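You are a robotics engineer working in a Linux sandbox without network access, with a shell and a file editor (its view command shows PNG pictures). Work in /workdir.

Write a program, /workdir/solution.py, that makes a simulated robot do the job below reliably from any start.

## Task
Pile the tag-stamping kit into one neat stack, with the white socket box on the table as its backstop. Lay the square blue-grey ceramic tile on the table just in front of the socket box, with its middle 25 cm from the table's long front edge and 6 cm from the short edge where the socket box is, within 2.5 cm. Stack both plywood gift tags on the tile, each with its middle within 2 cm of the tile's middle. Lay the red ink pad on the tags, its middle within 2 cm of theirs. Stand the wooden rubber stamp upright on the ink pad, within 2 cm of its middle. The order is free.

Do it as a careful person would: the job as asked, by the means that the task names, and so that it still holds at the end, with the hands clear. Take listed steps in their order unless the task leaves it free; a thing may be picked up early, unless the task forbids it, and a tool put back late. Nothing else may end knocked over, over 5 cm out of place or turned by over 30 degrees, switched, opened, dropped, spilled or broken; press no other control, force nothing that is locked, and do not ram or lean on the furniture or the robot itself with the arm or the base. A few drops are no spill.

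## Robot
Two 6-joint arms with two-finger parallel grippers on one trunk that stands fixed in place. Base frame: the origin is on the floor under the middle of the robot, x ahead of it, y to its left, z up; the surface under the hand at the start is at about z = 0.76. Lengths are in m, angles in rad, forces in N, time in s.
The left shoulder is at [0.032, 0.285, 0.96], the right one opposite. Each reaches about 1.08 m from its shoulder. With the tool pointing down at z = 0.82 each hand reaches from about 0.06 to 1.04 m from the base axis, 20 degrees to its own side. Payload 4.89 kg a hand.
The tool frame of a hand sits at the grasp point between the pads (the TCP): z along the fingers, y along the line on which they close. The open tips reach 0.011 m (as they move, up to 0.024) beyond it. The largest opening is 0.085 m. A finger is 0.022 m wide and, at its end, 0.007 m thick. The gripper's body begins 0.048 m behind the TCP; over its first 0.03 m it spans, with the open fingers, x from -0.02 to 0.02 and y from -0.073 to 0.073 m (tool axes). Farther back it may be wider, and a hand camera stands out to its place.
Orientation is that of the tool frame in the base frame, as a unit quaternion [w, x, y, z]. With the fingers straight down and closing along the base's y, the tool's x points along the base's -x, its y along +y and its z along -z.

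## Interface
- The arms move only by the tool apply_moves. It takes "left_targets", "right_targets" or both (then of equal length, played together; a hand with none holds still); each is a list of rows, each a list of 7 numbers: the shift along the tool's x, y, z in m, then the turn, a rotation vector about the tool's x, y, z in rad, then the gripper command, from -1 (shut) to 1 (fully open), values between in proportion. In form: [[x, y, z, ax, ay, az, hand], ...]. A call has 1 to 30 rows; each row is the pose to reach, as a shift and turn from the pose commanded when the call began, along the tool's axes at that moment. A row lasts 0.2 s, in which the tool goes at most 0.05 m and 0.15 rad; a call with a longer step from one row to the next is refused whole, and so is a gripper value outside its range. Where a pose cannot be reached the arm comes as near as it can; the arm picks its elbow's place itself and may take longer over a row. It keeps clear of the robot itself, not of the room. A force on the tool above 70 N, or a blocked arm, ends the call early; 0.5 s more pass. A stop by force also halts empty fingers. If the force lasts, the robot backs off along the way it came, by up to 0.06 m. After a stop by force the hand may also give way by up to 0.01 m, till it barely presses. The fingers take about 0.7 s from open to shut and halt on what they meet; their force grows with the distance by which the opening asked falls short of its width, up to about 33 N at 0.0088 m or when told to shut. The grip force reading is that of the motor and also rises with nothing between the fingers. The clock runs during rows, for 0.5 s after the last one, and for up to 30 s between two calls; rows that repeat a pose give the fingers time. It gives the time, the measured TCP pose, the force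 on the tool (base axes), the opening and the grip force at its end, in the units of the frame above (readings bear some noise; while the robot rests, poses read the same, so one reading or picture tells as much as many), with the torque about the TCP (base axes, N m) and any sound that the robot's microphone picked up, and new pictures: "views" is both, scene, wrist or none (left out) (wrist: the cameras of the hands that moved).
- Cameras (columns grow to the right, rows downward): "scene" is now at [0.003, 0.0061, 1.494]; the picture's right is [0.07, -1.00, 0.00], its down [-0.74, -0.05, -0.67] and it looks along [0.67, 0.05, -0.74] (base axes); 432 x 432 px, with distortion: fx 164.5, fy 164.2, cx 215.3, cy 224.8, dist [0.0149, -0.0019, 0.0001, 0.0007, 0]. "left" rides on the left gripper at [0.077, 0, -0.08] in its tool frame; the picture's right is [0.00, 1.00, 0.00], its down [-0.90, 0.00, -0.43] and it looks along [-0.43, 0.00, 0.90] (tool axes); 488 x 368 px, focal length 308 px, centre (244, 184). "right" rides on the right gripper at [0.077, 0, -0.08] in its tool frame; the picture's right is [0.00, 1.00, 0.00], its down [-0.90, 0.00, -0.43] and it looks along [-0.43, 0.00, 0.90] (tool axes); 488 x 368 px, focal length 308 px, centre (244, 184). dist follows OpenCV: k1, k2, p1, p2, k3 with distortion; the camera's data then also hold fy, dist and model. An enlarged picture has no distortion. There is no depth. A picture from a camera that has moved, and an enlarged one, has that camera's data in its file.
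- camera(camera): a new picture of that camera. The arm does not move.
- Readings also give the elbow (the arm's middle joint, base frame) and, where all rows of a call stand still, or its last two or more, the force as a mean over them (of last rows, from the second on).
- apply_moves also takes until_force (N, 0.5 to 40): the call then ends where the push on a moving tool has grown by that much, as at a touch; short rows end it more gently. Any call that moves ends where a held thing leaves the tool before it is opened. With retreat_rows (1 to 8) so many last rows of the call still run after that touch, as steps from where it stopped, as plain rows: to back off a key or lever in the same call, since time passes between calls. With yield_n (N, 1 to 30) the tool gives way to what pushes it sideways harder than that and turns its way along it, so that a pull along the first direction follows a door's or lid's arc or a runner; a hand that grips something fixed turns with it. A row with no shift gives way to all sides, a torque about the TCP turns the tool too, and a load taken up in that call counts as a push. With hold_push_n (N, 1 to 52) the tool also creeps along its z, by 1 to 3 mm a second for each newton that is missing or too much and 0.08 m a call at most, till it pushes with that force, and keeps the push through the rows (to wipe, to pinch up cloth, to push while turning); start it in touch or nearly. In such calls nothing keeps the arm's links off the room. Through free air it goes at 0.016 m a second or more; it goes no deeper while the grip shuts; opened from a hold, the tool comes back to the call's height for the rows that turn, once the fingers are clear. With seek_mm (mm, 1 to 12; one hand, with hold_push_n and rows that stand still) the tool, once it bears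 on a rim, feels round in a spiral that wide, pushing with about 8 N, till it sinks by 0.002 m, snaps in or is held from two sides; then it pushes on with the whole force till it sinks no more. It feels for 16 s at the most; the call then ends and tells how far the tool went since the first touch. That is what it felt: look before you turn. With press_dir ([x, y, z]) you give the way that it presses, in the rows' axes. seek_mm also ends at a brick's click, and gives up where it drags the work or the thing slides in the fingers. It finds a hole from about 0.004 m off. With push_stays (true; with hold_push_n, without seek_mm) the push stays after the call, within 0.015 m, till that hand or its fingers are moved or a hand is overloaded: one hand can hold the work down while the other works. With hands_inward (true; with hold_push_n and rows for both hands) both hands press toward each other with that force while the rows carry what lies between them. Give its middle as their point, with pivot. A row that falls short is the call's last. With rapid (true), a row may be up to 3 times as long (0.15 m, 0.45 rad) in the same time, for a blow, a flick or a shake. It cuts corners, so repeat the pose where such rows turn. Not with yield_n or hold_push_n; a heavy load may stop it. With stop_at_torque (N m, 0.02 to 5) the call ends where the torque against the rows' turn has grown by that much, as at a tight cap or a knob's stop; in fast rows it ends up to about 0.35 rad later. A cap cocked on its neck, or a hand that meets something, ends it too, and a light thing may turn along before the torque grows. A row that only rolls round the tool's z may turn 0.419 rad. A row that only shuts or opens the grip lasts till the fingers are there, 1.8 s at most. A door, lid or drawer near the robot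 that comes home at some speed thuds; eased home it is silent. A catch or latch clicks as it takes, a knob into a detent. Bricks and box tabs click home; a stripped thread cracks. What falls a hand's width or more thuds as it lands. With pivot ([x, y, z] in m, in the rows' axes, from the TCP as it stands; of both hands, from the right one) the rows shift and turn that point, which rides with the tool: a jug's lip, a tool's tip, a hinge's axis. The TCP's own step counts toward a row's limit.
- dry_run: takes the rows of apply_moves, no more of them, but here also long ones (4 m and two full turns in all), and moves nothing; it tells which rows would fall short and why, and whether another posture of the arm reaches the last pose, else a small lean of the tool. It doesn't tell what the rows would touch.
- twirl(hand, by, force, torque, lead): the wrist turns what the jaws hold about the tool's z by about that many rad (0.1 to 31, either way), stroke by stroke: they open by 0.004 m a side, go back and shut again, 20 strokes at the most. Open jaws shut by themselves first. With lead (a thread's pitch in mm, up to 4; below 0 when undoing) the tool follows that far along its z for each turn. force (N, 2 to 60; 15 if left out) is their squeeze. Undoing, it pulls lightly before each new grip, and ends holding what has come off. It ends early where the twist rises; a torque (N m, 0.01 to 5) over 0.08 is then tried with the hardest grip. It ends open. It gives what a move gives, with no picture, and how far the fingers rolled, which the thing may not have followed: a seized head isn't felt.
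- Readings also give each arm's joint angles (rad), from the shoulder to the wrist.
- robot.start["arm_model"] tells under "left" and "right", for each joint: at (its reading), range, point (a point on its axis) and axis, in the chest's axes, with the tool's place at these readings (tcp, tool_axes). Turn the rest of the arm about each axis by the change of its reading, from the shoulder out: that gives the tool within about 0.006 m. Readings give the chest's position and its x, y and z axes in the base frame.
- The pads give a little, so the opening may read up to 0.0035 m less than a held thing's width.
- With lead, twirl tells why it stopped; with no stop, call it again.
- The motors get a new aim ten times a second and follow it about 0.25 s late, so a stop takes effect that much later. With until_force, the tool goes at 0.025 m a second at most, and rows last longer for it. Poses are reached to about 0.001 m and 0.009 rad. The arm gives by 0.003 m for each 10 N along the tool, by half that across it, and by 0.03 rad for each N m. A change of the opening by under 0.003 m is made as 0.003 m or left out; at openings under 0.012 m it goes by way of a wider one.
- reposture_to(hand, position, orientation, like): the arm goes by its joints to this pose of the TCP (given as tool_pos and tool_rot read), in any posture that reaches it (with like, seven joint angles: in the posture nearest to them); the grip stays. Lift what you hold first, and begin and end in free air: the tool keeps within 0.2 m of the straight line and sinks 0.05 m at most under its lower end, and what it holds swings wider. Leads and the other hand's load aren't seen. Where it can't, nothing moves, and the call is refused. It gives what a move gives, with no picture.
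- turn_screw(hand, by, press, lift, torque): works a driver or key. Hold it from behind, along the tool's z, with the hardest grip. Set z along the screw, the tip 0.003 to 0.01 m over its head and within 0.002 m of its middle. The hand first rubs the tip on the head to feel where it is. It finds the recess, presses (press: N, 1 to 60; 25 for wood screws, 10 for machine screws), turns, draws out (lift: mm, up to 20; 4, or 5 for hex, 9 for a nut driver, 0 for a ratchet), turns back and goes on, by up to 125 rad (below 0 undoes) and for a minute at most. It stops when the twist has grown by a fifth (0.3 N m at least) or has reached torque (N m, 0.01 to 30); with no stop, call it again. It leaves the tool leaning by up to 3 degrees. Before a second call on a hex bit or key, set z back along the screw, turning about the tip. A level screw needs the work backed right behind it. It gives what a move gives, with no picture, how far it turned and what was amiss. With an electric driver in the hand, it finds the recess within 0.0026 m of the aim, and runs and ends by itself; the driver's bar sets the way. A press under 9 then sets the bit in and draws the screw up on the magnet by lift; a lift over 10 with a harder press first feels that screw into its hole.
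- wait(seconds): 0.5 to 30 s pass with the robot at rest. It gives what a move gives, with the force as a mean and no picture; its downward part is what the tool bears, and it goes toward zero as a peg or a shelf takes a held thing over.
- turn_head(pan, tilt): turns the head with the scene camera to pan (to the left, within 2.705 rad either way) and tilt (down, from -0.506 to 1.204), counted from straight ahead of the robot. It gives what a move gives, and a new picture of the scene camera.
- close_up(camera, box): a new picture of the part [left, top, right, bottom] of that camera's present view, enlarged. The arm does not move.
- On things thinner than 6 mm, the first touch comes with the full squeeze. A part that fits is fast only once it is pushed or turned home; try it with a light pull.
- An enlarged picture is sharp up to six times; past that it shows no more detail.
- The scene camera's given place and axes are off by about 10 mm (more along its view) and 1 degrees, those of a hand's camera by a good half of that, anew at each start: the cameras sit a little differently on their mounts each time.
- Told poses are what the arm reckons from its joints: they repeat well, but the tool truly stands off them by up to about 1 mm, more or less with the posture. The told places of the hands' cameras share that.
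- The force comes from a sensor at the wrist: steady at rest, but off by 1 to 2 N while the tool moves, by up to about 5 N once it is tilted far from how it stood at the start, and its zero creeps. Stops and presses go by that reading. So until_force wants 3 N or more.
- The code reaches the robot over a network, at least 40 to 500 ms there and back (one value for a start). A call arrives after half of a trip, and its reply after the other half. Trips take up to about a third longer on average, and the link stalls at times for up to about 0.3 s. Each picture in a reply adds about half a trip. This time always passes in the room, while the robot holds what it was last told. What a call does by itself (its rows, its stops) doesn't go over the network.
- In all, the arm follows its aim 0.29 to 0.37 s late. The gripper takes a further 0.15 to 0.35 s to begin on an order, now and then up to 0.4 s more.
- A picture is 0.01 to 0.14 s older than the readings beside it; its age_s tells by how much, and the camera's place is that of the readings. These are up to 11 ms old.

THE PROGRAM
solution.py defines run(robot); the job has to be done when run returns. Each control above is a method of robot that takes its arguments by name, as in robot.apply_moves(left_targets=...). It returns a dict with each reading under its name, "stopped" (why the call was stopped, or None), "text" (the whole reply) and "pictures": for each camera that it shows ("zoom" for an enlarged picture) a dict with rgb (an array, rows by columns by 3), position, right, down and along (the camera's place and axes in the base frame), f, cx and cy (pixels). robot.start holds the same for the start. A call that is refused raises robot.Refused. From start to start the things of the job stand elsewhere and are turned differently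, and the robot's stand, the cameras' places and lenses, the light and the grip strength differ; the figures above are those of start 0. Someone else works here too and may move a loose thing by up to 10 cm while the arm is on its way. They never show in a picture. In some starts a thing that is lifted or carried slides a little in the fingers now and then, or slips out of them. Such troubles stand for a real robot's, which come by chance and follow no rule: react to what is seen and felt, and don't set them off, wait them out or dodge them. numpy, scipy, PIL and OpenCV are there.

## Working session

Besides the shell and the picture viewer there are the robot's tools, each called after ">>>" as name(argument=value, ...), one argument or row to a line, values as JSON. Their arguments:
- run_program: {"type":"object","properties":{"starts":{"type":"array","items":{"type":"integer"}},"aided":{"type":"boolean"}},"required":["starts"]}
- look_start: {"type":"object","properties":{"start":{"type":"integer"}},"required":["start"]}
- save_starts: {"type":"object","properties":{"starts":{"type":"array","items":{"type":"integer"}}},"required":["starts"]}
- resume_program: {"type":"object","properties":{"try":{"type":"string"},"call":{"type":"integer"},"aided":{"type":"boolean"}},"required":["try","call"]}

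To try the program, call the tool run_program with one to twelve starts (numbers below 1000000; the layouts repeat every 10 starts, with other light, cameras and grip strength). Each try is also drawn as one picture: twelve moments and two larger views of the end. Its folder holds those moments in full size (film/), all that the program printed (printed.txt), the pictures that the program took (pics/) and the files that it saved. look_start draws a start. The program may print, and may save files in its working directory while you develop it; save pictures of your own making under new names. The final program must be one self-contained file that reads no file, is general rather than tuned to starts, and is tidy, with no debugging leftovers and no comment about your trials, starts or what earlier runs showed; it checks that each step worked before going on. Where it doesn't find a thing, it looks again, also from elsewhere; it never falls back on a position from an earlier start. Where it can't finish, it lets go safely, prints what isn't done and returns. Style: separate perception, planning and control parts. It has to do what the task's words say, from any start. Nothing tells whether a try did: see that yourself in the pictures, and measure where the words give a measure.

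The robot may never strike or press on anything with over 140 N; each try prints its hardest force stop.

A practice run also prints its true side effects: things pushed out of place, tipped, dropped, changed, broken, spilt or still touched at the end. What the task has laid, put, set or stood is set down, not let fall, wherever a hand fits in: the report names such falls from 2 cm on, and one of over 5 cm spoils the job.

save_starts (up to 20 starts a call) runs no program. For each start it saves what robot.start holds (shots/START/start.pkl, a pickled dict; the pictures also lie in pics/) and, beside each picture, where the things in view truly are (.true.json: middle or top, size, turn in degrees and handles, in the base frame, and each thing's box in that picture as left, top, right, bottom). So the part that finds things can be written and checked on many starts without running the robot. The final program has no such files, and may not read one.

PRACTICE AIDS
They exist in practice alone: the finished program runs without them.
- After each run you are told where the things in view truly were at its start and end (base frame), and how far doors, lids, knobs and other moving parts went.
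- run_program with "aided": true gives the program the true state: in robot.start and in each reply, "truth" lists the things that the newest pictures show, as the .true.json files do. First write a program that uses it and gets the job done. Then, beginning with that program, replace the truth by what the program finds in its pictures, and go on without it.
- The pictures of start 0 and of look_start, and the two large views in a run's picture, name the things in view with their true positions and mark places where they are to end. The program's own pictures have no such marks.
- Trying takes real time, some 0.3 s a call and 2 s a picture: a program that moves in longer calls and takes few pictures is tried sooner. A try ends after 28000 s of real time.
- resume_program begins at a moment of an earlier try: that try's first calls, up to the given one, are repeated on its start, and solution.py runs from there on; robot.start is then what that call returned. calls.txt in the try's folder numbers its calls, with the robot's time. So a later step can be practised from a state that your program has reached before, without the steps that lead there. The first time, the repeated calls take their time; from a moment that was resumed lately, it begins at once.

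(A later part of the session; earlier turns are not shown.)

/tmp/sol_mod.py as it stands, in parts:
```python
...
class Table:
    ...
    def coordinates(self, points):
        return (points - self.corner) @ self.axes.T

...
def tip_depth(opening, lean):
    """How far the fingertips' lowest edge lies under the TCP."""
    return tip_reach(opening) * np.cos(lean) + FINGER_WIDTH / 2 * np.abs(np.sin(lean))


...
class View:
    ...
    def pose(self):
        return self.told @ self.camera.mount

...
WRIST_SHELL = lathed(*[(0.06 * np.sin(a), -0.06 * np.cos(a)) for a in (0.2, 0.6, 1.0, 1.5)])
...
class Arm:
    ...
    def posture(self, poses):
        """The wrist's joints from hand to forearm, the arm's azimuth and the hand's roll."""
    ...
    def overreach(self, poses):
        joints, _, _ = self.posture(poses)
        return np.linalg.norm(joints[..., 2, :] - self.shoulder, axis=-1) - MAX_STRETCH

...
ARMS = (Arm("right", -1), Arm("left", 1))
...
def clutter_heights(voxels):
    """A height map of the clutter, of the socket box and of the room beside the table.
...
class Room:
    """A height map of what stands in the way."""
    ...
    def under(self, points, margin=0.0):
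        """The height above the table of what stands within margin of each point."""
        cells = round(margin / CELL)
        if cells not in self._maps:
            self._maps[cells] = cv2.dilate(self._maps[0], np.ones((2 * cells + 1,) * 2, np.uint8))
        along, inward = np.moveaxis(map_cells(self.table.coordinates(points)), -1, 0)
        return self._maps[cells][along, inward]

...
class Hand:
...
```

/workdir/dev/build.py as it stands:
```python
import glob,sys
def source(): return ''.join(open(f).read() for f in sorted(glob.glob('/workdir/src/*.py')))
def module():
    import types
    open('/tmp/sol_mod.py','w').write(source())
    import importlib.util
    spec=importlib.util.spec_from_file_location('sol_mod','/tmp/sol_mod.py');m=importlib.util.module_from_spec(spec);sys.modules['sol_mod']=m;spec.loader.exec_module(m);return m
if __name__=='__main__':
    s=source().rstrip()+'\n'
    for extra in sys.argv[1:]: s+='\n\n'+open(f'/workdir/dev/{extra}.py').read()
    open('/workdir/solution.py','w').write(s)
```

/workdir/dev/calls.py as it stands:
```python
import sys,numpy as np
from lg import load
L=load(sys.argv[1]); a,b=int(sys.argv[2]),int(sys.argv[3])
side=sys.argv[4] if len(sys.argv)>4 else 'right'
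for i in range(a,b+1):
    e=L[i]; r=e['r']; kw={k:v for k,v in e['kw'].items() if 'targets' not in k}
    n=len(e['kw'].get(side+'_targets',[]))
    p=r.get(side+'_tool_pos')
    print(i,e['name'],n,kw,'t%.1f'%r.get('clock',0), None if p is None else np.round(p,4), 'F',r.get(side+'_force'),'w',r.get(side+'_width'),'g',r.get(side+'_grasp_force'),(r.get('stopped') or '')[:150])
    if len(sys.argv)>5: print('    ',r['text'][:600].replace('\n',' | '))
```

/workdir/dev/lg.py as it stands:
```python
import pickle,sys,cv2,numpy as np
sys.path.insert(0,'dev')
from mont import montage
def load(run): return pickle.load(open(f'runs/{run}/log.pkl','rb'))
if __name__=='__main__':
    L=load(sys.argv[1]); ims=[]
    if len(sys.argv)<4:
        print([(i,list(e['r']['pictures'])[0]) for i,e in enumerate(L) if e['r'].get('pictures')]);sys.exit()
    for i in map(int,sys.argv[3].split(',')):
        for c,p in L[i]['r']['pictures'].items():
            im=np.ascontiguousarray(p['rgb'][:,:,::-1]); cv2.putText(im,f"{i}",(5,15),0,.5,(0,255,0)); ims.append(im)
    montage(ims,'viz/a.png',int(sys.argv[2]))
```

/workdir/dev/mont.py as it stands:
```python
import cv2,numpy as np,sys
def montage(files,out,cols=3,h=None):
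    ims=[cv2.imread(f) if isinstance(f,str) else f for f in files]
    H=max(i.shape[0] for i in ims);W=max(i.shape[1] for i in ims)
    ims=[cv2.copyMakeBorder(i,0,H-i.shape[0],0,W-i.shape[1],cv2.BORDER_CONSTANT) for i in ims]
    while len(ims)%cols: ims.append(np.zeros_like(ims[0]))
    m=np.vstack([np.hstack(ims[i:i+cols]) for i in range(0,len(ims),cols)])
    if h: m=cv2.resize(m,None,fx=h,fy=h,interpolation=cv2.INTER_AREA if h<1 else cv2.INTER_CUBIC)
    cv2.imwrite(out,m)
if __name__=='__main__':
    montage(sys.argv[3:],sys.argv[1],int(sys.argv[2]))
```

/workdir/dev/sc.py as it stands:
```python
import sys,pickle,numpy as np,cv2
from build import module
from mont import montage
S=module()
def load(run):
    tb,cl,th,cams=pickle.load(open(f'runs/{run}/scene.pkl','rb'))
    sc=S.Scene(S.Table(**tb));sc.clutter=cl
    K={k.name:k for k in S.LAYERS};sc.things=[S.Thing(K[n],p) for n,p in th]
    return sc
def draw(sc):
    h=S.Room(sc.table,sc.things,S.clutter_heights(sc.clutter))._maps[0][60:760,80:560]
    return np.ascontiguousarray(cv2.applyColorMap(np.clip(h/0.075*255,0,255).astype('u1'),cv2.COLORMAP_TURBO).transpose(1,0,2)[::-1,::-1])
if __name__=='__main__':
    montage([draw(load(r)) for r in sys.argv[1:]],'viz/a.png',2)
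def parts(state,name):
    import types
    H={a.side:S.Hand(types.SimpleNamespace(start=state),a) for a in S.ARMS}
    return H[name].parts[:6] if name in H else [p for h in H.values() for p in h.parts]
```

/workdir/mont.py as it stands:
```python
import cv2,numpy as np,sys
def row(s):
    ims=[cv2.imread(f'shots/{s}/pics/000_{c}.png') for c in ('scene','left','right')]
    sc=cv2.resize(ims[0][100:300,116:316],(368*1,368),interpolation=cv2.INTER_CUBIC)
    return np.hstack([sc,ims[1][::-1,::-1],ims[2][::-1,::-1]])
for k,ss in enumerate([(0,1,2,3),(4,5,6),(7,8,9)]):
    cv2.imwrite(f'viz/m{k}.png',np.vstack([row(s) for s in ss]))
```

>>> run_program(
  starts=[30,31,32,33,34,35,36,37,38,39],
  aided=true,
)

```text
start 30: the program ran to its end; ended at 329 s after 177 calls; force stops 0; side effects: none; picture: runs/023_start30/film.png
truly, at the start (base frame, m): drip tile middle [0.718, 0.046, 0.763], turned -135.0 degrees; craft table top top [1.248, 0.166, 0.76], turned -135.0 degrees; plywood gift tag middle [0.634, -0.125, 0.761], turned -135.0 degrees; plywood gift tag middle [0.557, -0.071, 0.761], turned -135.0 degrees; ink pad middle [0.994, 0.119, 0.767], turned -135.0 degrees; rubber stamp middle [0.739, -0.051, 0.792], turned -135.0 degrees; glue gun plug middle [0.757, -0.261, 0.803], turned -135.0 degrees; glue gun cord middle [0.908, -0.313, 0.768]
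truly, at the end (base frame, m): drip tile middle [0.687, -0.193, 0.763], turned 136.0 degrees; craft table top top [1.248, 0.166, 0.76], turned -135.0 degrees; plywood gift tag middle [0.688, -0.193, 0.767], turned 136.0 degrees; plywood gift tag middle [0.684, -0.193, 0.77], turned -45.0 degrees; ink pad middle [0.688, -0.195, 0.779], turned 135.0 degrees; rubber stamp middle [0.68, -0.193, 0.819], turned 135.0 degrees; pencil middle [0.378, -0.689, 0.824], turned -132.0 degrees; foam bud middle [0.393, -0.767, 0.839], turned -135.0 degrees; foam bud middle [0.428, -0.802, 0.839], turned -135.0 degrees; foam bud tray middle [0.41, -0.82, 0.835], turned -135.0 degrees; foam bud middle [0.463, -0.838, 0.839], turned -135.0 degrees
truly, parts that move: glue gun switch turns from -12 (shut) to 12 (open) degrees: 12 at the start, 12 to 12 on the way, 12 at the end
survey z 0.7610 site [0.047 0.243] corner [ 0.4791 -0.0564] 
  #30  tag e[-6 -4  2],1 t0
  #32  tag MOVED 75 to (0.124 0.122 0.001) e[ -3 -10   2],1 t0 |  tag e[-6 -4  2],1 t0
Setback: something has been moved
  #35  tag MOVED 90 to (0.137 0.114 0.001) e[-1  1  2],1 t0 |  tag e[-4 -2  2],1 t0
#41 c R tile (0.240 0.098 0.003) h45 l0 o85 off0 -> STACK-0(0.047 0.243 0.003) h-45 z0.016
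  #45 STOP stopped in row 5 (right hand): the held thing left the tool; the commanded pose is now the measured one
Setback: the load slipped out of the fingers
  #48 tile MOVED 39 to (0.217 0.085 0.003) e[ 0  0 -1],0 t2
#54 c R tile (0.216 0.086 0.003) h45 l0 o85 off0 -> STACK-0(0.047 0.243 0.003) h-45 z0.016
  #59 in hand tilt 2 [ 0.2 -1.7 -3.4] -0.0 e[-2 -1  0],-0 t2
  #71  tag e[-4 -2  2],1 t0
  #73  tag e[-4 -2  2],1 t0
#74 c R t tag (0.135 0.115 0.001) h44 l10 o68 off0 -> STACK-0(0.048 0.242 0.007) h-45 z0.018
#92 c R t tag (0.042 0.065 0.001) h45 l-10 o68 off-0 -> STACK-0(0.048 0.242 0.010) h135 z0.021
  #96 STOP stopped in row 5 (right hand): the held thing left the tool; the commanded pose is now the measured one
Setback: the load slipped out of the fingers
  #99  tag MOVED 9 to (0.044 0.070 0.001) e[-1  0  2],0 t0
#105 c R t tag (0.044 0.070 0.001) h52 l-10 o68 off-0 -> STACK-0(0.048 0.242 0.010) h135 z0.021
  #110 in hand tilt 3 [-0.3 -0.4 -3.3] 0.0 e[0 0 3],0 t3
#126 c L k pad (0.487 0.242 0.007) h35 l30 o85 off4 -> (0.440 0.170 0.007) h35 z0.016
#140 c L k pad (0.441 0.169 0.007) h44 l0 o78 off-0 -> STACK-16(0.048 0.242 0.019) h-45 z0.024
  #155 tamp e[-3  3  2],0 t0
#161 c L stamp (0.186 0.180 0.032) h45 l0 o44 off0 -> STACK-0(0.045 0.237 0.059) h-45 z0.047
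  #174 tamp e[-4  2  2],-4 t0
The kit is stacked.
calls 178 cpu 39

start 31: the program ran to its end; ended at 343 s after 147 calls; force stops 0; side effects: none; picture: runs/023_start31/film.png
truly, at the start (base frame, m): drip tile middle [0.815, 0.09, 0.763], turned -135.0 degrees; craft table top top [1.354, 0.202, 0.76], turned -135.0 degrees; plywood gift tag middle [0.836, -0.025, 0.761], turned -135.0 degrees; plywood gift tag middle [0.729, -0.043, 0.761], turned -135.0 degrees; ink pad middle [1.064, 0.189, 0.767], turned -135.0 degrees; rubber stamp middle [0.929, 0.066, 0.792], turned -135.0 degrees; glue gun plug middle [0.863, -0.226, 0.803], turned -135.0 degrees
truly, at the end (base frame, m): drip tile middle [0.792, -0.159, 0.763], turned 135.0 degrees; craft table top top [1.354, 0.202, 0.76], turned -135.0 degrees; plywood gift tag middle [0.793, -0.16, 0.767], turned 135.0 degrees; ink pad middle [0.791, -0.159, 0.779], turned 135.0 degrees; rubber stamp middle [0.786, -0.156, 0.819], turned 135.0 degrees; pencil middle [0.484, -0.654, 0.824], turned -132.0 degrees; foam bud middle [0.499, -0.732, 0.839], turned -135.0 degrees; foam bud middle [0.463, -0.767, 0.839], turned -135.0 degrees; foam bud middle [0.534, -0.767, 0.839], turned -135.0 degrees; foam bud tray middle [0.516, -0.785, 0.835], turned -135.0 degrees; foam bud middle [0.499, -0.803, 0.839], turned -135.0 degrees; foam bud middle [0.569, -0.803, 0.839], turned -135.0 degrees; foam bud middle [0.534, -0.838, 0.839], turned -135.0 degrees
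truly, parts that move: loaded glue stick slides from 0 (shut) to 62 (open) mm: 0 at the start, 0 to 0 on the way, 0 at the end
survey z 0.7613 site [0.047 0.243] corner [ 0.5863 -0.0215] 
#33 c R tile (0.240 0.083 0.003) h45 l0 o85 off-0 -> STACK-0(0.047 0.243 0.003) h-45 z0.016
#54 c R t tag (0.085 0.116 0.001) h45 l10 o68 off0 -> STACK-0(0.047 0.242 0.007) h-45 z0.018
#72 c R t tag (0.172 0.179 0.001) h45 l10 o68 off0 -> STACK+0(0.047 0.242 0.010) h-45 z0.021
#93 c L k pad (0.485 0.189 0.007) h-155 l-45 o76 off-7 -> (0.180 0.190 0.008) h-155 z0.042
  #102  pad MOVED 6 to (0.185 0.186 0.007) e[-3  1  2],0 t0
#110 c R k pad (0.186 0.188 0.007) h38 l0 o78 off-0 -> STACK-11(0.047 0.242 0.019) h-45 z0.024
#131 c L stamp (0.304 0.180 0.032) h45 l15 o44 off2 -> STACK+0(0.045 0.237 0.059) h-45 z0.047
The kit is stacked.
calls 148 cpu 36

start 32: the program ran to its end; ended at 273 s after 129 calls; force stops 0; side effects: none; picture: runs/023_start32/film.png
truly, at the start (base frame, m): drip tile middle [0.894, 0.187, 0.763], turned -135.0 degrees; craft table top top [1.283, 0.202, 0.76], turned -135.0 degrees; plywood gift tag middle [0.908, 0.067, 0.761], turned -135.0 degrees; plywood gift tag middle [0.62, 0.002, 0.761], turned -135.0 degrees; ink pad middle [0.975, 0.299, 0.767], turned -135.0 degrees; rubber stamp middle [0.807, 0.165, 0.792], turned -135.0 degrees; glue gun plug middle [0.792, -0.226, 0.803], turned -135.0 degrees; glue gun cord middle [0.944, -0.278, 0.768]
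truly, at the end (base frame, m): drip tile middle [0.722, -0.158, 0.763], turned -135.0 degrees; craft table top top [1.283, 0.202, 0.76], turned -135.0 degrees; plywood gift tag middle [0.723, -0.159, 0.767], turned 135.0 degrees; ink pad middle [0.722, -0.158, 0.779], turned 135.0 degrees; rubber stamp middle [0.717, -0.162, 0.819], turned 135.0 degrees; pencil middle [0.414, -0.654, 0.824], turned -132.0 degrees; foam bud middle [0.428, -0.732, 0.839], turned -135.0 degrees; foam bud middle [0.463, -0.767, 0.839], turned -135.0 degrees; foam bud middle [0.393, -0.767, 0.839], turned -135.0 degrees; foam bud tray middle [0.446, -0.785, 0.835], turned -135.0 degrees; foam bud middle [0.428, -0.802, 0.839], turned -135.0 degrees; foam bud middle [0.499, -0.802, 0.839], turned -135.0 degrees; foam bud middle [0.463, -0.838, 0.839], turned -135.0 degrees
truly, parts that move: loaded glue stick slides from 0 (shut) to 62 (open) mm: 0 at the start, 0 to 0 on the way, 0 at the end
survey z 0.7609 site [0.047 0.243] corner [ 0.5165 -0.0221] 
#34 c L tile (0.413 0.122 0.003) h-45 l0 o85 off0 -> STACK-0(0.047 0.243 0.003) h-45 z0.016
  #52  tag MOVED 95 to (0.181 0.082 0.001) e[2 3 1],-0 t0
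#56 c L t tag (0.181 0.082 0.001) h48 l10 o68 off0 -> STACK-0(0.047 0.242 0.007) h-45 z0.018
#74 c L t tag (0.339 0.216 0.001) h46 l10 o68 off0 -> STACK-0(0.047 0.242 0.010) h-45 z0.021
  #80 in hand tilt 1 [ 0.9 -1.4 -3.7] -0.0 e[-2  0  5],0 t0
#93 c L k pad (0.552 0.100 0.007) h45 l5 o78 off0 -> STACK-11(0.047 0.243 0.019) h-45 z0.024
#114 c L stamp (0.338 0.074 0.032) h46 l0 o44 off0 -> STACK-0(0.041 0.241 0.059) h-45 z0.047
The kit is stacked.
calls 130 cpu 31

start 33: the program ran to its end; ended at 341 s after 152 calls; force stops 0; side effects: none; picture: runs/023_start33/film.png
truly, at the start (base frame, m): drip tile middle [0.846, 0.099, 0.763], turned 135.0 degrees; craft table top top [1.319, 0.166, 0.76], turned -135.0 degrees; plywood gift tag middle [0.725, -0.128, 0.761], turned -135.0 degrees; plywood gift tag middle [0.661, -0.009, 0.761], turned -135.0 degrees; ink pad middle [0.808, -0.052, 0.767], turned -135.0 degrees; rubber stamp middle [0.911, 0.069, 0.792], turned -135.0 degrees; glue gun plug middle [0.827, -0.262, 0.803], turned -135.0 degrees
truly, at the end (base frame, m): drip tile middle [0.756, -0.193, 0.763], turned 135.0 degrees; craft table top top [1.319, 0.166, 0.76], turned -135.0 degrees; plywood gift tag middle [0.758, -0.193, 0.77], turned -45.0 degrees; plywood gift tag middle [0.758, -0.194, 0.767], turned 135.0 degrees; ink pad middle [0.757, -0.192, 0.779], turned 135.0 degrees; rubber stamp middle [0.75, -0.191, 0.819], turned 134.0 degrees; pencil middle [0.449, -0.689, 0.824], turned -132.0 degrees; foam bud middle [0.463, -0.767, 0.839], turned -135.0 degrees; foam bud middle [0.499, -0.803, 0.839], turned -135.0 degrees; foam bud tray middle [0.481, -0.82, 0.835], turned -135.0 degrees
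truly, parts that move: glue gun switch turns from -12 (shut) to 12 (open) degrees: 12 at the start, 12 to 12 on the way, 12 at the end
survey z 0.7613 site [0.047 0.243] corner [ 0.5516 -0.0558] 
#33 c R t tag (0.071 0.173 0.001) h45 l10 o68 off0 -> (0.220 0.070 0.001) h135 z0.028
#49 c L tile (0.317 0.099 0.003) h-45 l5 o85 off0 -> STACK-0(0.047 0.243 0.003) h-45 z0.028
  #68  tag MOVED 63 to (0.058 0.079 0.001) e[2 0 2],-0 t0
Setback: something has been moved
  #71  tag MOVED 63 to (0.058 0.078 0.001) e[2 0 2],0 t0
#77 c L t tag (0.058 0.078 0.001) h48 l10 o68 off0 -> STACK-0(0.048 0.241 0.007) h-45 z0.018
  #82 in hand tilt 3 [ 1.9 -0.7 -1.6] 0.0 e[-1  1  3],0 t3
#95 c L t tag (0.220 0.069 0.001) h-45 l10 o68 off0 -> STACK-0(0.048 0.242 0.010) h-45 z0.021
#115 c R k pad (0.183 0.179 0.007) h45 l0 o78 off-0 -> STACK-16(0.049 0.242 0.019) h-45 z0.024
  down dz -3.3
#136 c L stamp (0.343 0.166 0.032) h45 l5 o44 off0 -> STACK-0(0.045 0.237 0.059) h-45 z0.047
The kit is stacked.
calls 153 cpu 32

start 34: the program ran to its end; ended at 510 s after 199 calls; force stops 0; side effects: none; picture: runs/023_start34/film.png
truly, at the start (base frame, m): drip tile middle [0.937, 0.159, 0.763], turned -135.0 degrees; craft table top top [1.319, 0.166, 0.76], turned -135.0 degrees; plywood gift tag middle [0.941, -0.057, 0.761], turned -135.0 degrees; plywood gift tag middle [0.77, -0.05, 0.761], turned -135.0 degrees; ink pad middle [1.027, 0.031, 0.767], turned -135.0 degrees; rubber stamp middle [0.863, 0.192, 0.792], turned -135.0 degrees; glue gun plug middle [0.827, -0.262, 0.803], turned -135.0 degrees
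truly, at the end (base frame, m): drip tile middle [0.758, -0.192, 0.763], turned -135.0 degrees; craft table top top [1.319, 0.166, 0.76], turned -135.0 degrees; plywood gift tag middle [0.758, -0.193, 0.77], turned 135.0 degrees; plywood gift tag middle [0.76, -0.192, 0.767], turned 135.0 degrees; ink pad middle [0.757, -0.191, 0.779], turned 135.0 degrees; rubber stamp middle [0.751, -0.196, 0.819], turned 133.0 degrees; pencil middle [0.449, -0.689, 0.824], turned -132.0 degrees; foam bud middle [0.463, -0.767, 0.839], turned -135.0 degrees; foam bud middle [0.428, -0.803, 0.839], turned -135.0 degrees; foam bud middle [0.499, -0.803, 0.839], turned -135.0 degrees; foam bud tray middle [0.481, -0.82, 0.835], turned -135.0 degrees; foam bud middle [0.463, -0.838, 0.839], turned -135.0 degrees; foam bud middle [0.534, -0.838, 0.839], turned -135.0 degrees
truly, parts that move: glue gun switch turns from -12 (shut) to 12 (open) degrees: 12 at the start, 12 to 12 on the way, 12 at the end; glue gun trigger slides from 0 (shut) to 10 (open) mm: -0 at the start, -0 to -0 on the way, -0 at the end
survey z 0.7594 site [0.047 0.243] corner [ 0.5546 -0.0543] 
#34 c L tile (0.421 0.121 0.003) h-45 l5 o85 off0 -> STACK-0(0.047 0.243 0.003) h-45 z0.028
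#55 c L t tag (0.155 0.150 0.001) h45 l10 o68 off0 -> STACK-0(0.047 0.243 0.008) h-45 z0.018
#76 c R t tag (0.274 0.275 0.001) h45 l10 o68 off0 -> STACK+0(0.047 0.243 0.011) h-45 z0.021
  #91  pad e[3 5 0],-0 t0
  #95  pad MOVED 4 to (0.396 0.273 0.007) e[1 1 0],0 t0
#96 c R k pad (0.400 0.272 0.007) h-135 l-45 o85 off-0 -> (0.220 0.210 0.007) h-90 z0.016
Setback: nothing was felt under the hand
Setback: the arm fell short of its pose
  #106  pad e[3 5 0],-0 t0
#109 c R k pad (0.400 0.272 0.007) h45 l40 o85 off-9 -> (0.240 0.170 0.007) h45 z0.016
Setback: nothing was felt under the hand
#122 s L k pad (0.395 0.275 0.007) h-15 l35 o40 by [ 0.    -0.025  0.   ]
  #132  pad MOVED 5 to (0.399 0.248 0.007) e[3 4 0],-0 t0
#135 c R k pad (0.399 0.248 0.007) h45 l40 o85 off-2 -> (0.240 0.190 0.007) h45 z0.016
Setback: nothing was felt under the hand
#146 c R k pad (0.396 0.249 0.007) h-135 l-40 o85 off2 -> (0.240 0.190 0.007) h-135 z0.016
#161 c R k pad (0.242 0.189 0.007) h45 l0 o78 off-0 -> STACK-16(0.048 0.243 0.020) h-45 z0.024
#183 c L stamp (0.392 0.044 0.032) h44 l5 o44 off0 -> STACK-0(0.041 0.241 0.060) h-45 z0.047
The kit is stacked.
calls 200 cpu 35

start 35: the program ran to its end; ended at 359 s after 153 calls; force stops 0; side effects: none; picture: runs/023_start35/film.png
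truly, at the start (base frame, m): drip tile middle [0.743, 0.021, 0.763], turned -135.0 degrees; craft table top top [1.283, 0.131, 0.76], turned -135.0 degrees; plywood gift tag middle [0.689, -0.115, 0.761], turned -135.0 degrees; plywood gift tag middle [0.602, -0.075, 0.761], turned -135.0 degrees; ink pad middle [0.823, 0.106, 0.767], turned -135.0 degrees; rubber stamp middle [0.907, -0.111, 0.792], turned -135.0 degrees; glue gun plug middle [0.792, -0.297, 0.803], turned -135.0 degrees
truly, at the end (base frame, m): drip tile middle [0.721, -0.23, 0.763], turned 135.0 degrees; craft table top top [1.283, 0.131, 0.76], turned -135.0 degrees; plywood gift tag middle [0.721, -0.23, 0.767], turned 135.0 degrees; plywood gift tag middle [0.722, -0.231, 0.77], turned 135.0 degrees; ink pad middle [0.72, -0.231, 0.779], turned 135.0 degrees; rubber stamp middle [0.717, -0.233, 0.819], turned 135.0 degrees; pencil middle [0.414, -0.725, 0.824], turned -132.0 degrees; foam bud tray middle [0.445, -0.856, 0.835], turned -135.0 degrees
truly, parts that move: glue gun switch turns from -12 (shut) to 12 (open) degrees: 12 at the start, 12 to 12 on the way, 12 at the end; glue gun trigger slides from 0 (shut) to 10 (open) mm: -0 at the start, -0 to -0 on the way, -0 at the end
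survey z 0.7602 site [0.047 0.243] corner [ 0.5194 -0.0922] 
#33 c R t tag (0.105 0.136 0.001) h45 l10 o68 off0 -> (0.180 0.190 0.001) h45 z0.016
#47 c R tile (0.240 0.078 0.003) h45 l0 o85 off0 -> STACK+0(0.047 0.243 0.003) h-45 z0.016
#68 c R t tag (0.180 0.190 0.001) h44 l10 o68 off0 -> STACK+0(0.047 0.242 0.007) h-45 z0.018
#86 c R t tag (0.072 0.046 0.001) h45 l10 o68 off0 -> STACK+0(0.047 0.243 0.010) h-45 z0.021
#104 c R k pad (0.357 0.074 0.007) h45 l5 o78 off0 -> STACK-16(0.047 0.242 0.019) h-45 z0.024
  #108 STOP stopped in row 6 (right hand): the held thing left the tool; the commanded pose is now the measured one
Setback: the load slipped out of the fingers
  #111  pad MOVED 64 to (0.334 0.081 0.007) e[2 0 1],-0 t0
#117 c R k pad (0.334 0.080 0.007) h39 l0 o78 off-0 -> STACK-16(0.047 0.242 0.019) h-45 z0.024
#138 c R stamp (0.262 0.287 0.032) h45 l0 o44 off0 -> STACK+0(0.041 0.241 0.059) h-45 z0.047
The kit is stacked.
calls 154 cpu 29

start 36: the program ran to its end; ended at 420 s after 194 calls; force stops 0; side effects: none; picture: runs/023_start36/film.png
truly, at the start (base frame, m): drip tile middle [0.822, 0.013, 0.763], turned -135.0 degrees; craft table top top [1.319, 0.166, 0.76], turned -135.0 degrees; plywood gift tag middle [0.733, -0.104, 0.761], turned -135.0 degrees; plywood gift tag middle [0.688, -0.074, 0.761], turned -135.0 degrees; ink pad middle [1.022, 0.126, 0.767], turned -135.0 degrees; rubber stamp middle [0.779, 0.098, 0.792], turned -135.0 degrees; glue gun plug middle [0.827, -0.261, 0.803], turned -135.0 degrees
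truly, at the end (base frame, m): drip tile middle [0.757, -0.194, 0.763], turned -135.0 degrees; craft table top top [1.319, 0.166, 0.76], turned -135.0 degrees; plywood gift tag middle [0.758, -0.195, 0.77], turned 135.0 degrees; plywood gift tag middle [0.757, -0.195, 0.767], turned 135.0 degrees; ink pad middle [0.756, -0.194, 0.779], turned 135.0 degrees; rubber stamp middle [0.751, -0.193, 0.819], turned 133.0 degrees; pencil middle [0.449, -0.689, 0.824], turned -132.0 degrees; foam bud middle [0.463, -0.767, 0.839], turned -135.0 degrees; foam bud tray middle [0.481, -0.82, 0.835], turned -135.0 degrees
truly, parts that move: glue gun switch turns from -12 (shut) to 12 (open) degrees: 12 at the start, 12 to 12 on the way, 12 at the end
survey z 0.7603 site [0.047 0.243] corner [ 0.5539 -0.0565] 
#33 s R t tag (0.094 0.161 0.001) h-15 l0 o40 by [0.    0.025 0.   ]
#44 c R t tag (0.096 0.184 0.001) h45 l10 o68 off0 -> (0.220 0.250 0.001) h45 z0.016
#58 c R tile (0.240 0.142 0.003) h-45 l0 o85 off0 -> STACK+0(0.047 0.243 0.003) h-45 z0.016
#78 c R t tag (0.083 0.107 0.001) h45 l10 o68 off0 -> STACK+0(0.047 0.242 0.007) h-45 z0.018
  #84 STOP stopped in row 5 (right hand): the held thing left the tool; the commanded pose is now the measured one
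Setback: the load slipped out of the fingers
  #87  tag MOVED 12 to (0.055 0.175 0.005) e[1 0 0],-0 t5
#93 c R t tag TILT5 (0.055 0.175 0.005) h-43 l10 o68 off-0 -> (0.060 0.070 0.005) h-43 z0.016
  #97 STOP stopped in row 9 (right hand): the held thing left the tool; the commanded pose is now the measured one
Setback: the load slipped out of the fingers
  #100  tag MOVED 14 to (0.071 0.077 0.001) e[1 0 1],-0 t0
#106 c R t tag (0.071 0.077 0.001) h-42 l10 o68 off0 -> STACK+0(0.047 0.242 0.007) h-45 z0.018
#124 c R t tag (0.221 0.250 0.001) h44 l10 o68 off0 -> STACK+0(0.047 0.243 0.010) h-45 z0.021
  #141  pad e[5 1 1],0 t0
#144 c L k pad (0.464 0.205 0.007) h25 l35 o85 off5 -> (0.240 0.190 0.007) h25 z0.016
  down dz 3.1
#159 c R k pad (0.241 0.188 0.007) h38 l0 o78 off0 -> STACK-16(0.047 0.242 0.019) h-45 z0.024
#179 c R stamp (0.269 0.050 0.032) h45 l0 o44 off-0 -> STACK+0(0.044 0.237 0.059) h-45 z0.047
  down dz 4.5
The kit is stacked.
calls 195 cpu 32

start 37: the program ran to its end; ended at 355 s after 147 calls; force stops 0; side effects: none; picture: runs/023_start37/film.png
truly, at the start (base frame, m): drip tile middle [0.841, 0.064, 0.763], turned -135.0 degrees; craft table top top [1.354, 0.202, 0.76], turned -135.0 degrees; plywood gift tag middle [0.868, -0.04, 0.761], turned -135.0 degrees; plywood gift tag middle [0.679, 0.008, 0.761], turned -135.0 degrees; ink pad middle [1.017, 0.287, 0.767], turned -135.0 degrees; rubber stamp middle [0.783, -0.065, 0.792], turned -135.0 degrees; glue gun plug middle [0.863, -0.226, 0.803], turned -135.0 degrees
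truly, at the end (base frame, m): drip tile middle [0.792, -0.158, 0.763], turned 135.0 degrees; craft table top top [1.354, 0.202, 0.76], turned -135.0 degrees; plywood gift tag middle [0.792, -0.158, 0.767], turned 135.0 degrees; plywood gift tag middle [0.792, -0.159, 0.77], turned 135.0 degrees; ink pad middle [0.791, -0.158, 0.779], turned 135.0 degrees; rubber stamp middle [0.789, -0.159, 0.819], turned 134.0 degrees; pencil middle [0.484, -0.654, 0.824], turned -132.0 degrees; foam bud middle [0.499, -0.732, 0.839], turned -135.0 degrees; foam bud middle [0.463, -0.767, 0.839], turned -135.0 degrees; foam bud middle [0.534, -0.767, 0.839], turned -135.0 degrees; foam bud tray middle [0.516, -0.785, 0.835], turned -135.0 degrees; foam bud middle [0.499, -0.803, 0.839], turned -135.0 degrees; foam bud middle [0.569, -0.803, 0.839], turned -135.0 degrees; foam bud middle [0.534, -0.838, 0.839], turned -135.0 degrees
truly, parts that move: glue gun switch turns from -12 (shut) to 12 (open) degrees: 12 at the start, 12 to 12 on the way, 12 at the end
survey z 0.7607 site [0.047 0.243] corner [ 0.5883 -0.0231] 
#34 c L stamp (0.105 0.168 0.032) h45 l0 o44 off0 -> (0.340 0.050 0.032) h45 z0.016
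  #44 tile MOVED 68 to (0.197 0.066 0.003) e[ 6 -2  1],-1 t0
  #45 tile MOVED 7 to (0.193 0.060 0.003) e[-1  0  1],-0 t0
#53 c R tile (0.196 0.062 0.003) h46 l0 o85 off0 -> STACK+0(0.047 0.243 0.003) h-45 z0.016
#73 c R t tag (0.186 0.212 0.001) h45 l10 o68 off0 -> STACK+0(0.047 0.241 0.007) h-45 z0.018
#91 c R t tag (0.087 0.044 0.001) h45 l10 o68 off0 -> STACK+0(0.047 0.242 0.010) h-45 z0.021
#110 c L k pad (0.521 0.086 0.007) h45 l20 o78 off2 -> STACK-13(0.046 0.241 0.019) h-45 z0.024
#131 c L stamp (0.340 0.050 0.032) h45 l5 o44 off0 -> STACK+0(0.045 0.237 0.059) h-45 z0.047
The kit is stacked.
calls 148 cpu 28

start 38: the program ran to its end; ended at 335 s after 153 calls; force stops 0; side effects: none; picture: runs/023_start38/film.png
truly, at the start (base frame, m): drip tile middle [0.824, 0.081, 0.763], turned -135.0 degrees; craft table top top [1.354, 0.202, 0.76], turned -135.0 degrees; plywood gift tag middle [0.89, -0.018, 0.761], turned -135.0 degrees; plywood gift tag middle [0.707, -0.001, 0.761], turned -135.0 degrees; ink pad middle [0.912, 0.181, 0.767], turned -135.0 degrees; rubber stamp middle [0.769, -0.097, 0.792], turned -135.0 degrees; glue gun plug middle [0.863, -0.226, 0.803], turned -135.0 degrees
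truly, at the end (base frame, m): drip tile middle [0.792, -0.158, 0.763], turned 135.0 degrees; craft table top top [1.354, 0.202, 0.76], turned -135.0 degrees; plywood gift tag middle [0.792, -0.16, 0.77], turned 135.0 degrees; ink pad middle [0.791, -0.16, 0.779], turned 135.0 degrees; rubber stamp middle [0.786, -0.159, 0.819], turned 134.0 degrees; pencil middle [0.484, -0.654, 0.824], turned -132.0 degrees; foam bud middle [0.499, -0.732, 0.839], turned -135.0 degrees; foam bud middle [0.463, -0.767, 0.839], turned -135.0 degrees; foam bud middle [0.534, -0.767, 0.839], turned -135.0 degrees; foam bud tray middle [0.516, -0.785, 0.835], turned -135.0 degrees; foam bud middle [0.499, -0.802, 0.839], turned -135.0 degrees; foam bud middle [0.569, -0.802, 0.839], turned -135.0 degrees; foam bud middle [0.534, -0.838, 0.839], turned -135.0 degrees
truly, parts that move: loaded glue stick slides from 0 (shut) to 62 (open) mm: 0 at the start, 0 to 0 on the way, 0 at the end
survey z 0.7609 site [0.047 0.243] corner [ 0.5867 -0.0233] 
#34 c L stamp (0.075 0.180 0.032) h45 l0 o44 off0 -> (0.480 0.050 0.032) h45 z0.028
#51 c R tile (0.241 0.096 0.003) h45 l0 o85 off0 -> STACK+0(0.047 0.243 0.003) h-45 z0.016
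  #70  tag MOVED 83 to (0.286 0.168 0.001) e[1 0 1],0 t0
Setback: something has been moved
  #73  tag MOVED 81 to (0.284 0.168 0.001) e[ 0 -1  1],1 t0
#79 c R t tag (0.100 0.072 0.001) h46 l10 o68 off0 -> STACK+0(0.047 0.241 0.007) h-45 z0.018
#98 c L t tag (0.285 0.166 0.001) h37 l10 o68 off0 -> STACK-0(0.047 0.242 0.010) h-45 z0.021
#116 c L k pad (0.375 0.087 0.007) h45 l5 o78 off0 -> STACK-13(0.047 0.242 0.019) h-45 z0.024
#136 c L stamp (0.480 0.050 0.032) h45 l5 o44 off0 -> STACK-0(0.045 0.237 0.059) h-45 z0.047
The kit is stacked.
calls 154 cpu 35

start 39: the program ran to its end; ended at 355 s after 168 calls; force stops 0; side effects: none; picture: runs/023_start39/film.png
truly, at the start (base frame, m): drip tile middle [0.779, 0.055, 0.763], turned -135.0 degrees; craft table top top [1.319, 0.166, 0.76], turned -135.0 degrees; plywood gift tag middle [0.723, -0.134, 0.761], turned -135.0 degrees; plywood gift tag middle [0.67, -0.1, 0.761], turned -135.0 degrees; ink pad middle [1.091, 0.26, 0.767], turned -135.0 degrees; rubber stamp middle [0.752, -0.033, 0.792], turned -135.0 degrees; glue gun plug middle [0.827, -0.261, 0.803], turned -135.0 degrees; glue gun cord middle [0.979, -0.313, 0.768]
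truly, at the end (base frame, m): drip tile middle [0.756, -0.193, 0.763], turned 135.0 degrees; craft table top top [1.319, 0.166, 0.76], turned -135.0 degrees; plywood gift tag middle [0.756, -0.193, 0.767], turned 135.0 degrees; ink pad middle [0.755, -0.191, 0.779], turned 135.0 degrees; rubber stamp middle [0.752, -0.194, 0.819], turned 134.0 degrees; pencil middle [0.449, -0.689, 0.824], turned -132.0 degrees; foam bud middle [0.463, -0.767, 0.839], turned -135.0 degrees; foam bud middle [0.499, -0.802, 0.839], turned -135.0 degrees; foam bud tray middle [0.481, -0.82, 0.835], turned -135.0 degrees
truly, parts that move: glue gun switch turns from -12 (shut) to 12 (open) degrees: 12 at the start, 12 to 12 on the way, 12 at the end
survey z 0.7600 site [0.047 0.243] corner [ 0.5532 -0.058 ] 
  #32  tag MOVED 76 to (0.141 0.193 0.001) e[1 0 1],0 t0
Setback: something has been moved
  #35  tag MOVED 76 to (0.141 0.194 0.001) e[2 0 1],0 t0
#41 c R t tag (0.141 0.193 0.001) h49 l15 o68 off-9 -> (0.180 0.210 0.001) h49 z0.016
#55 c R tile (0.241 0.082 0.003) h45 l0 o85 off0 -> STACK-0(0.047 0.243 0.003) h-45 z0.016
#76 c R t tag (0.053 0.113 0.001) h45 l10 o68 off0 -> STACK-0(0.047 0.241 0.007) h-45 z0.018
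#94 c R t tag (0.180 0.210 0.001) h50 l10 o68 off0 -> STACK-0(0.047 0.241 0.011) h-45 z0.042
#115 c L k pad (0.603 0.158 0.007) h-155 l-50 o85 off-8 -> (0.280 0.070 0.007) h-155 z0.016
#132 c R k pad (0.286 0.069 0.007) h39 l0 o78 off0 -> STACK-16(0.047 0.240 0.019) h-45 z0.042
#153 c R stamp (0.157 0.124 0.032) h46 l0 o44 off-0 -> STACK-0(0.044 0.236 0.059) h-45 z0.047
The kit is stacked.
calls 169 cpu 38
```

```bash
cd /workdir && python3 dev/calls.py 023_start34 94 116 | grep apply | cut -c1-200; python3 - <<'E'
import sys; sys.path.insert(0,'dev')
import numpy as np
from lg import load
from sc import S
import types
L=load('023_start34')
for i in (97,98,99,100,101,110,111,112,113,137,138,139,148,149,150):
    r=L[i]['r']
    if 'right_tool_pos' not in r: continue
    h=S.Hand(types.SimpleNamespace(start=r),S.ARMS[0])
    print(i,h.pose.round(3),'over %.4f'%S.ARMS[0].overreach(h.pose),'tip %.4f'%(h.pose[2]-S.tip_depth(h.width,h.pose[4])),r['right_joint angles'],np.round(L[i]['kw']['right_targets'][-1][:3],4))
print(L[99]['r']['text'][:700])
E
```

```text
94 apply_moves 3 {} t256.0 [1.0138 0.0193 0.7975] F [-1.6, 2.5, 1.2] w 0.0851 g 0.1 
96 apply_moves 5 {'until_force': 6} t259.0 [1.0137 0.019  0.7801] F [-0.9, 2.6, 1.1] w 0.0851 g 0.1 
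97 apply_moves 13 {'until_force': 3.5} t262.9 [1.015  0.0195 0.7794] F [-1.4, 2.4, 1.3] w 0.0851 g 0.1 
98 apply_moves 4 {} t264.9 [1.0151 0.0195 0.7794] F [-1.6, 2.5, 1.4] w 0.0851 g 0.0 
99 apply_moves 7 {} t267.5 [1.0149 0.0188 0.8979] F [-1.2, 2.7, 0.7] w 0.0851 g 0.1 
100 apply_moves 4 {} t269.5 [1.0149 0.0189 0.898 ] F [-1.3, 2.5, 0.8] w 0.0851 g 0.1 
101 apply_moves 1 {} t270.8 [1.0147 0.0188 0.9094] F [-1.4, 2.5, 0.7] w 0.0851 g 0.1 
103 apply_moves 24 {} t278.2 [ 0.9007 -0.0359  0.909 ] F [-0.5, -0.3, 0.1] w 0.0851 g 0.1 
104 apply_moves 14 {} t282.1 [1.0049 0.0092 0.8394] F [-1.1, 2.2, 0.9] w 0.0851 g 0.1 
107 apply_moves 3 {} t286.0 [1.0079 0.013  0.7986] F [-1.6, 2.5, 0.7] w 0.0851 g 0.0 
109 apply_moves 4 {'until_force': 6} t288.9 [1.0074 0.013  0.7865] F [-1.2, 2.3, 1.0] w 0.0851 g 0.1 
110 apply_moves 13 {'until_force': 3.5} t292.6 [1.0075 0.0131 0.7758] F [-1.2, 2.6, 3.6] w 0.0851 g 0.0 
111 apply_moves 4 {} t294.6 [1.0075 0.0131 0.7758] F [-1.2, 2.7, 3.4] w 0.0851 g 0.1 
112 apply_moves 7 {} t297.3 [1.0071 0.0138 0.9081] F [-1.6, 2.3, 0.3] w 0.0851 g 0.0 
114 apply_moves 24 {} t305.0 [ 0.4509 -0.5003  1.1022] F [-0.2, 0.2, 0.2] w 0.0851 g 0.0 
115 apply_moves 1 {} t306.4 [ 0.4505 -0.5001  1.1005] F [-0.2, -0.1, 0.2] w 0.0851 g 0.0 
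116 apply_moves 0 {} t312.4 [ 0.4506 -0.5002  1.1004] F [0.0, 0.0, -0.1] w 0.0851 g 0.0 
97 [ 1.015  0.02   0.779 -2.359 -0.795] over -0.0003 tip 0.7638 [0.215, 1.536, 0.0, 0.274, 2.52, 1.18, 2.716] [-0.0086 -0.      0.0084]
98 [ 1.015  0.02   0.779 -2.359 -0.795] over -0.0002 tip 0.7638 [0.215, 1.536, 0.0, 0.272, 2.52, 1.18, 2.716] [0. 0. 0.]
99 [ 1.015  0.019  0.898 -2.358 -0.783] over -0.0019 tip 0.8823 [0.213, 1.367, 0.0, 0.307, 2.37, 1.176, 2.717] [ 0.0928  0.0008 -0.091 ]
100 [ 1.015  0.019  0.898 -2.358 -0.783] over -0.0018 tip 0.8824 [0.213, 1.367, 0.0, 0.307, 2.37, 1.176, 2.717] [0. 0. 0.]
101 [ 1.015  0.019  0.909 -2.358 -0.783] over -0.0013 tip 0.8938 [0.213, 1.36, 0.0, 0.295, 2.351, 1.176, 2.717] [ 0.008  -0.0001 -0.0081]
110 [1.008 0.013 0.776 0.783 0.705] over -0.0018 tip 0.7603 [0.218, 1.494, 0.0, 0.311, 2.429, 1.216, -0.449] [ 0.0078 -0.      0.0091]
111 [1.008 0.013 0.776 0.783 0.705] over -0.0018 tip 0.7603 [0.218, 1.494, 0.0, 0.311, 2.429, 1.216, -0.449] [0. 0. 0.]
112 [1.007 0.014 0.908 0.783 0.705] over -0.0007 tip 0.8926 [0.218, 1.34, 0.0, 0.29, 2.253, 1.216, -0.447] [-8.650e-02  1.000e-04 -1.018e-01]
137 [0.996 0.036 0.776 0.786 0.7  ] over -0.0025 tip 0.7604 [0.246, 1.489, 0.0, 0.319, 2.433, 1.234, -0.431] [0. 0. 0.]
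138 [0.997 0.036 0.908 0.788 0.698] over -0.0004 tip 0.8924 [0.248, 1.339, 0.0, 0.291, 2.255, 1.236, -0.431] [-8.600e-02 -1.000e-04 -1.021e-01]
148 [ 0.994  0.033  0.783 -2.356 -0.703] over -0.0065 tip 0.7674 [0.243, 1.454, 0.0, 0.375, 2.456, 1.229, 2.71] [ 0.0049  0.0002 -0.0057]
149 [ 0.994  0.033  0.783 -2.356 -0.704] over -0.0065 tip 0.7616 [0.243, 1.454, 0.0, 0.375, 2.457, 1.229, 2.71] [0. 0. 0.]
150 [ 0.843 -0.035  0.797 -2.358 -0.696] over -0.1750 tip 0.7750 [0.202, 0.976, 0.0, 1.367, 2.951, 1.21, 2.674] [-0.1098 -0.0589 -0.1103]
clock: 267.5
left_tool_pos: [0.4505, 0.5003, 1.1007]
left_tool_rot: [0.0, 0.0, 1.0, 0.002]
left_force: [0.1, -0.6, 0.3]
left_moment: [0.07, 0.01, -0.01]
left_width: 0.0851
left_grasp_force: 0.1
left_joint angles: [-0.545, -0.276, 0.0, 1.915, 1.641, 1.574, -0.543]
left_elbow: [-0.035, 0.354, 1.369]
right_tool_pos: [1.0149, 0.0188, 0.8979]
right_tool_rot: [-0.148, 0.855, 0.352, 0.352]
right_force: [-1.2, 2.7, 0.7]
right_moment: [-0.22, -0.06, -0.32]
right_width: 0.0851
right_grasp_force: 0.1
right_joint angles: [0.213, 1.367, 0.0, 0.307, 2.37, 1.176, 2.717]
right_elbow: [0.4651, -0.3249, 1.0459]
right joints allow a turn about the tool's z of: [0.349, -5.76]
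the right forearm leant on somethin
```

```bash
cd /workdir && python3 - <<'E'
import sys,glob,os,re; sys.path.insert(0,'dev')
import numpy as np
from lg import load
L=load('023_start34')
for i in (96,97,109,110,135,136):
    print(i,np.round(L[i]['kw']['right_targets'][-1][:3],4),[l for l in L[i]['r']['text'].split('\n') if not re.match(r'(clock|left_|right_|chest|head|right joints|left joints)',l)])
import collections
C=collections.Counter()
for d in sorted(glob.glob('runs/0*_start*')):
    n=os.path.basename(d)
    if n<'008' or not os.path.exists(d+'/log.pkl'): continue
    for i,e in enumerate(load(n)):
        if e['name']!='apply_moves': continue
        for l in e['r']['text'].split('\n'):
            if not re.match(r'(clock|left_|right_|chest|head|right joints|left joints)',l):
                C[re.sub(r'[-\d.]+','#',l)[:170]]+=1
                if 'leant' in l or 'touch' in l: print(n,i,l[:150])
for k,v in C.most_common(): print(v,k)
print(L[99]['r'].keys())
E
```

```text
96 [-0.0126 -0.0001  0.0122] []
97 [-0.0086 -0.      0.0084] ['the right forearm leant on something, up to 34 N', 'hardest press of base, trunk or arm so far: 34 N']
109 [0.0081 0.0004 0.009 ] ['hardest press of base, trunk or arm so far: 35 N']
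110 [ 0.0078 -0.      0.0091] ['hardest press of base, trunk or arm so far: 35 N']
135 [0.0077 0.0003 0.0086] ['hardest press of base, trunk or arm so far: 35 N']
136 [0.0077 0.     0.0092] ['hardest press of base, trunk or arm so far: 35 N']
013_start24 110 the right forearm leant on something, up to 34 N
013_start24 111 the right forearm leant on something, up to 35 N
013_start24 112 the right forearm leant on something, up to 37 N
023_start34 97 the right forearm leant on something, up to 34 N
023_start34 98 the right forearm leant on something, up to 34 N
023_start34 99 the right forearm leant on something, up to 35 N
525 stopped in row # (right hand): the force on the tool changed by as much as was asked; the commanded pose now lies on the row's line, as far along as the tool got
222 stopped in row # (left hand): the force on the tool changed by as much as was asked; the commanded pose now lies on the row's line, as far along as the tool got
154 hardest press of base, trunk or arm so far: # N
19 stopped in row # (right hand): the held thing left the tool; the commanded pose is now the measured one
6 the right forearm leant on something, up to # N
1 stopped in row # (left hand): the held thing left the tool; the commanded pose is now the measured one
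dict_keys(['stopped', 'text', 'clock', 'left_tool_pos', 'left_tool_rot', 'left_force', 'left_moment', 'left_width', 'left_grasp_force', 'left_joint angles', 'left_elbow', 'right_tool_pos', 'right_tool_rot', 'right_force', 'right_moment', 'right_width', 'right_grasp_force', 'right_joint angles', 'right_elbow', "right joints allow a turn about the tool's z of", 'the right forearm leant on something, up to 35 N', 'chest position', 'chest axes', 'head pan, tilt', 'hardest press of base, trunk or arm so far', 'truth', 'pictures'])
```

```bash
cd /workdir && python3 - <<'E'
import sys; sys.path.insert(0,'dev')
import numpy as np,types
from lg import load
from sc import S,load as ls
for run,idx in (('023_start34',(96,97,110,149)),('013_start24',(109,110,111))):
    L=load(run);sc=ls(run);room=S.Room(sc.table,[],S.clutter_heights(sc.clutter))
    print([ (t['name'],t.get('centre'),t.get('size')) for e in L[:30] for t in e['r'].get('truth') or [] if 'plug' in t['name']][:1])
    for i in idx:
        h=S.Hand(types.SimpleNamespace(start=L[i]['r']),S.ARMS[0]);j=h.arm.posture(h.pose)[0]
        pts=np.vstack([j,[j[2]+s*(h.elbow-j[2]) for s in(.1,.2,.3)]])
        sh=pts[:,None]+S.WRIST_SHELL
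        print(run,i,h.pose.round(3),'elbow',h.elbow,'\n',sc.table.coordinates(pts).round(3).tolist(),'\n  gap',(sh[...,2]-sc.table.height-room.under(sh,.008)).min(1).round(3))
print(S.WRIST_SHELL[::16])
h=room._maps[0];print((h[100+20:100+90:6,100+300:100+380:6]*1000).round())
E
```

```text
[('glue gun plug', [0.827, -0.262, 0.803], [0.034, 0.038, 0.045])]
023_start34 96 [ 1.014  0.019  0.78  -2.358 -0.786] elbow [ 0.4728 -0.3231  0.9818] 
 [[0.206, 0.272, 0.192], [0.141, 0.231, 0.127], [0.069, 0.344, 0.127], [0.037, 0.323, 0.137], [0.006, 0.302, 0.146], [-0.026, 0.28, 0.156]] 
  gap [ 0.133  0.058 -0.003  0.006  0.025  0.043]
023_start34 97 [ 1.015  0.02   0.779 -2.359 -0.795] elbow [ 0.4738 -0.3229  0.975 ] 
 [[0.205, 0.273, 0.189], [0.142, 0.232, 0.124], [0.069, 0.344, 0.124], [0.038, 0.323, 0.133], [0.006, 0.302, 0.143], [-0.026, 0.281, 0.152]] 
  gap [ 0.131  0.055 -0.006  0.003  0.021  0.039]
023_start34 110 [1.008 0.013 0.776 0.783 0.705] elbow [ 0.4721 -0.322   0.9918] 
 [[0.212, 0.272, 0.201], [0.143, 0.228, 0.142], [0.071, 0.341, 0.142], [0.039, 0.32, 0.151], [0.007, 0.299, 0.16], [-0.024, 0.278, 0.169]] 
  gap [0.142 0.077 0.012 0.021 0.039 0.057]
023_start34 149 [ 0.994  0.033  0.783 -2.356 -0.704] elbow [ 0.4679 -0.3121  1.01  ] 
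 [[0.216, 0.249, 0.208], [0.147, 0.207, 0.149], [0.078, 0.322, 0.149], [0.046, 0.302, 0.159], [0.014, 0.282, 0.17], [-0.018, 0.262, 0.18]] 
  gap [0.149 0.091 0.019 0.029 0.052 0.09 ]
[('glue gun plug', [0.827, -0.262, 0.803], [0.034, 0.038, 0.045])]
013_start24 109 [ 1.011  0.015  0.781 -2.349 -0.783] elbow [ 0.4729 -0.325   0.995 ] 
 [[0.204, 0.275, 0.193], [0.139, 0.233, 0.129], [0.066, 0.345, 0.129], [0.035, 0.324, 0.14], [0.004, 0.303, 0.15], [-0.028, 0.281, 0.161]] 
  gap [ 0.134  0.056 -0.002  0.009  0.033  0.049]
013_start24 110 [ 1.013  0.015  0.78  -2.352 -0.794] elbow [ 0.474 -0.325  0.986] 
 [[0.204, 0.276, 0.19], [0.14, 0.234, 0.125], [0.067, 0.346, 0.125], [0.036, 0.325, 0.135], [0.004, 0.303, 0.145], [-0.027, 0.282, 0.155]] 
  gap [ 0.131  0.052 -0.006  0.004  0.028  0.043]
013_start24 111 [ 1.013  0.015  0.78  -2.352 -0.794] elbow [ 0.474 -0.325  0.986] 
 [[0.204, 0.276, 0.19], [0.14, 0.234, 0.125], [0.067, 0.346, 0.125], [0.036, 0.325, 0.135], [0.004, 0.304, 0.145], [-0.027, 0.282, 0.155]] 
  gap [ 0.131  0.052 -0.006  0.004  0.028  0.043]
[[ 0.01192016  0.         -0.05880399]
 [ 0.03387855  0.         -0.04952014]
 [ 0.05048826  0.         -0.03241814]
 [ 0.0598497   0.         -0.00424423]]
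[[40. 40. 40. 40. 40. 40. 40. 40. 40. 40. 40. 40. 40. 40.]
 [40. 40. 40. 40. 40. 40. 40. 40. 40. 40. 40. 40. 40. 40.]
 [40. 40. 40. 56. 64. 68. 68. 64. 64. 64. 40. 40. 40. 40.]
 [40. 40. 40. 68. 68. 68. 68. 68. 68. 68. 56. 40. 40. 40.]
 [60. 68. 68. 68. 68. 72. 68. 68. 68. 68. 60. 52. 40. 40.]
 [72. 72. 72. 72. 72. 72. 72. 72. 68. 68. 60. 52. 40. 40.]
 [40. 40. 72. 72. 72. 72. 72. 68. 68. 68. 60. 52. 40. 40.]
 [40. 40. 40. 72. 72. 72. 72. 68. 68. 68. 56. 40. 40. 40.]
 [40. 40. 40. 40. 56. 40. 40. 40. 40. 40. 40. 40. 40. 40.]
 [40. 40. 40. 40. 40. 40. 40. 40. 40. 40. 40. 40. 40. 40.]
 [40. 40. 40. 40. 40. 40. 40. 40. 40. 40. 40. 40. 40. 40.]
 [40. 40. 40. 40. 40. 40. 40. 40. 40. 40. 40. 40. 40. 40.]]
```

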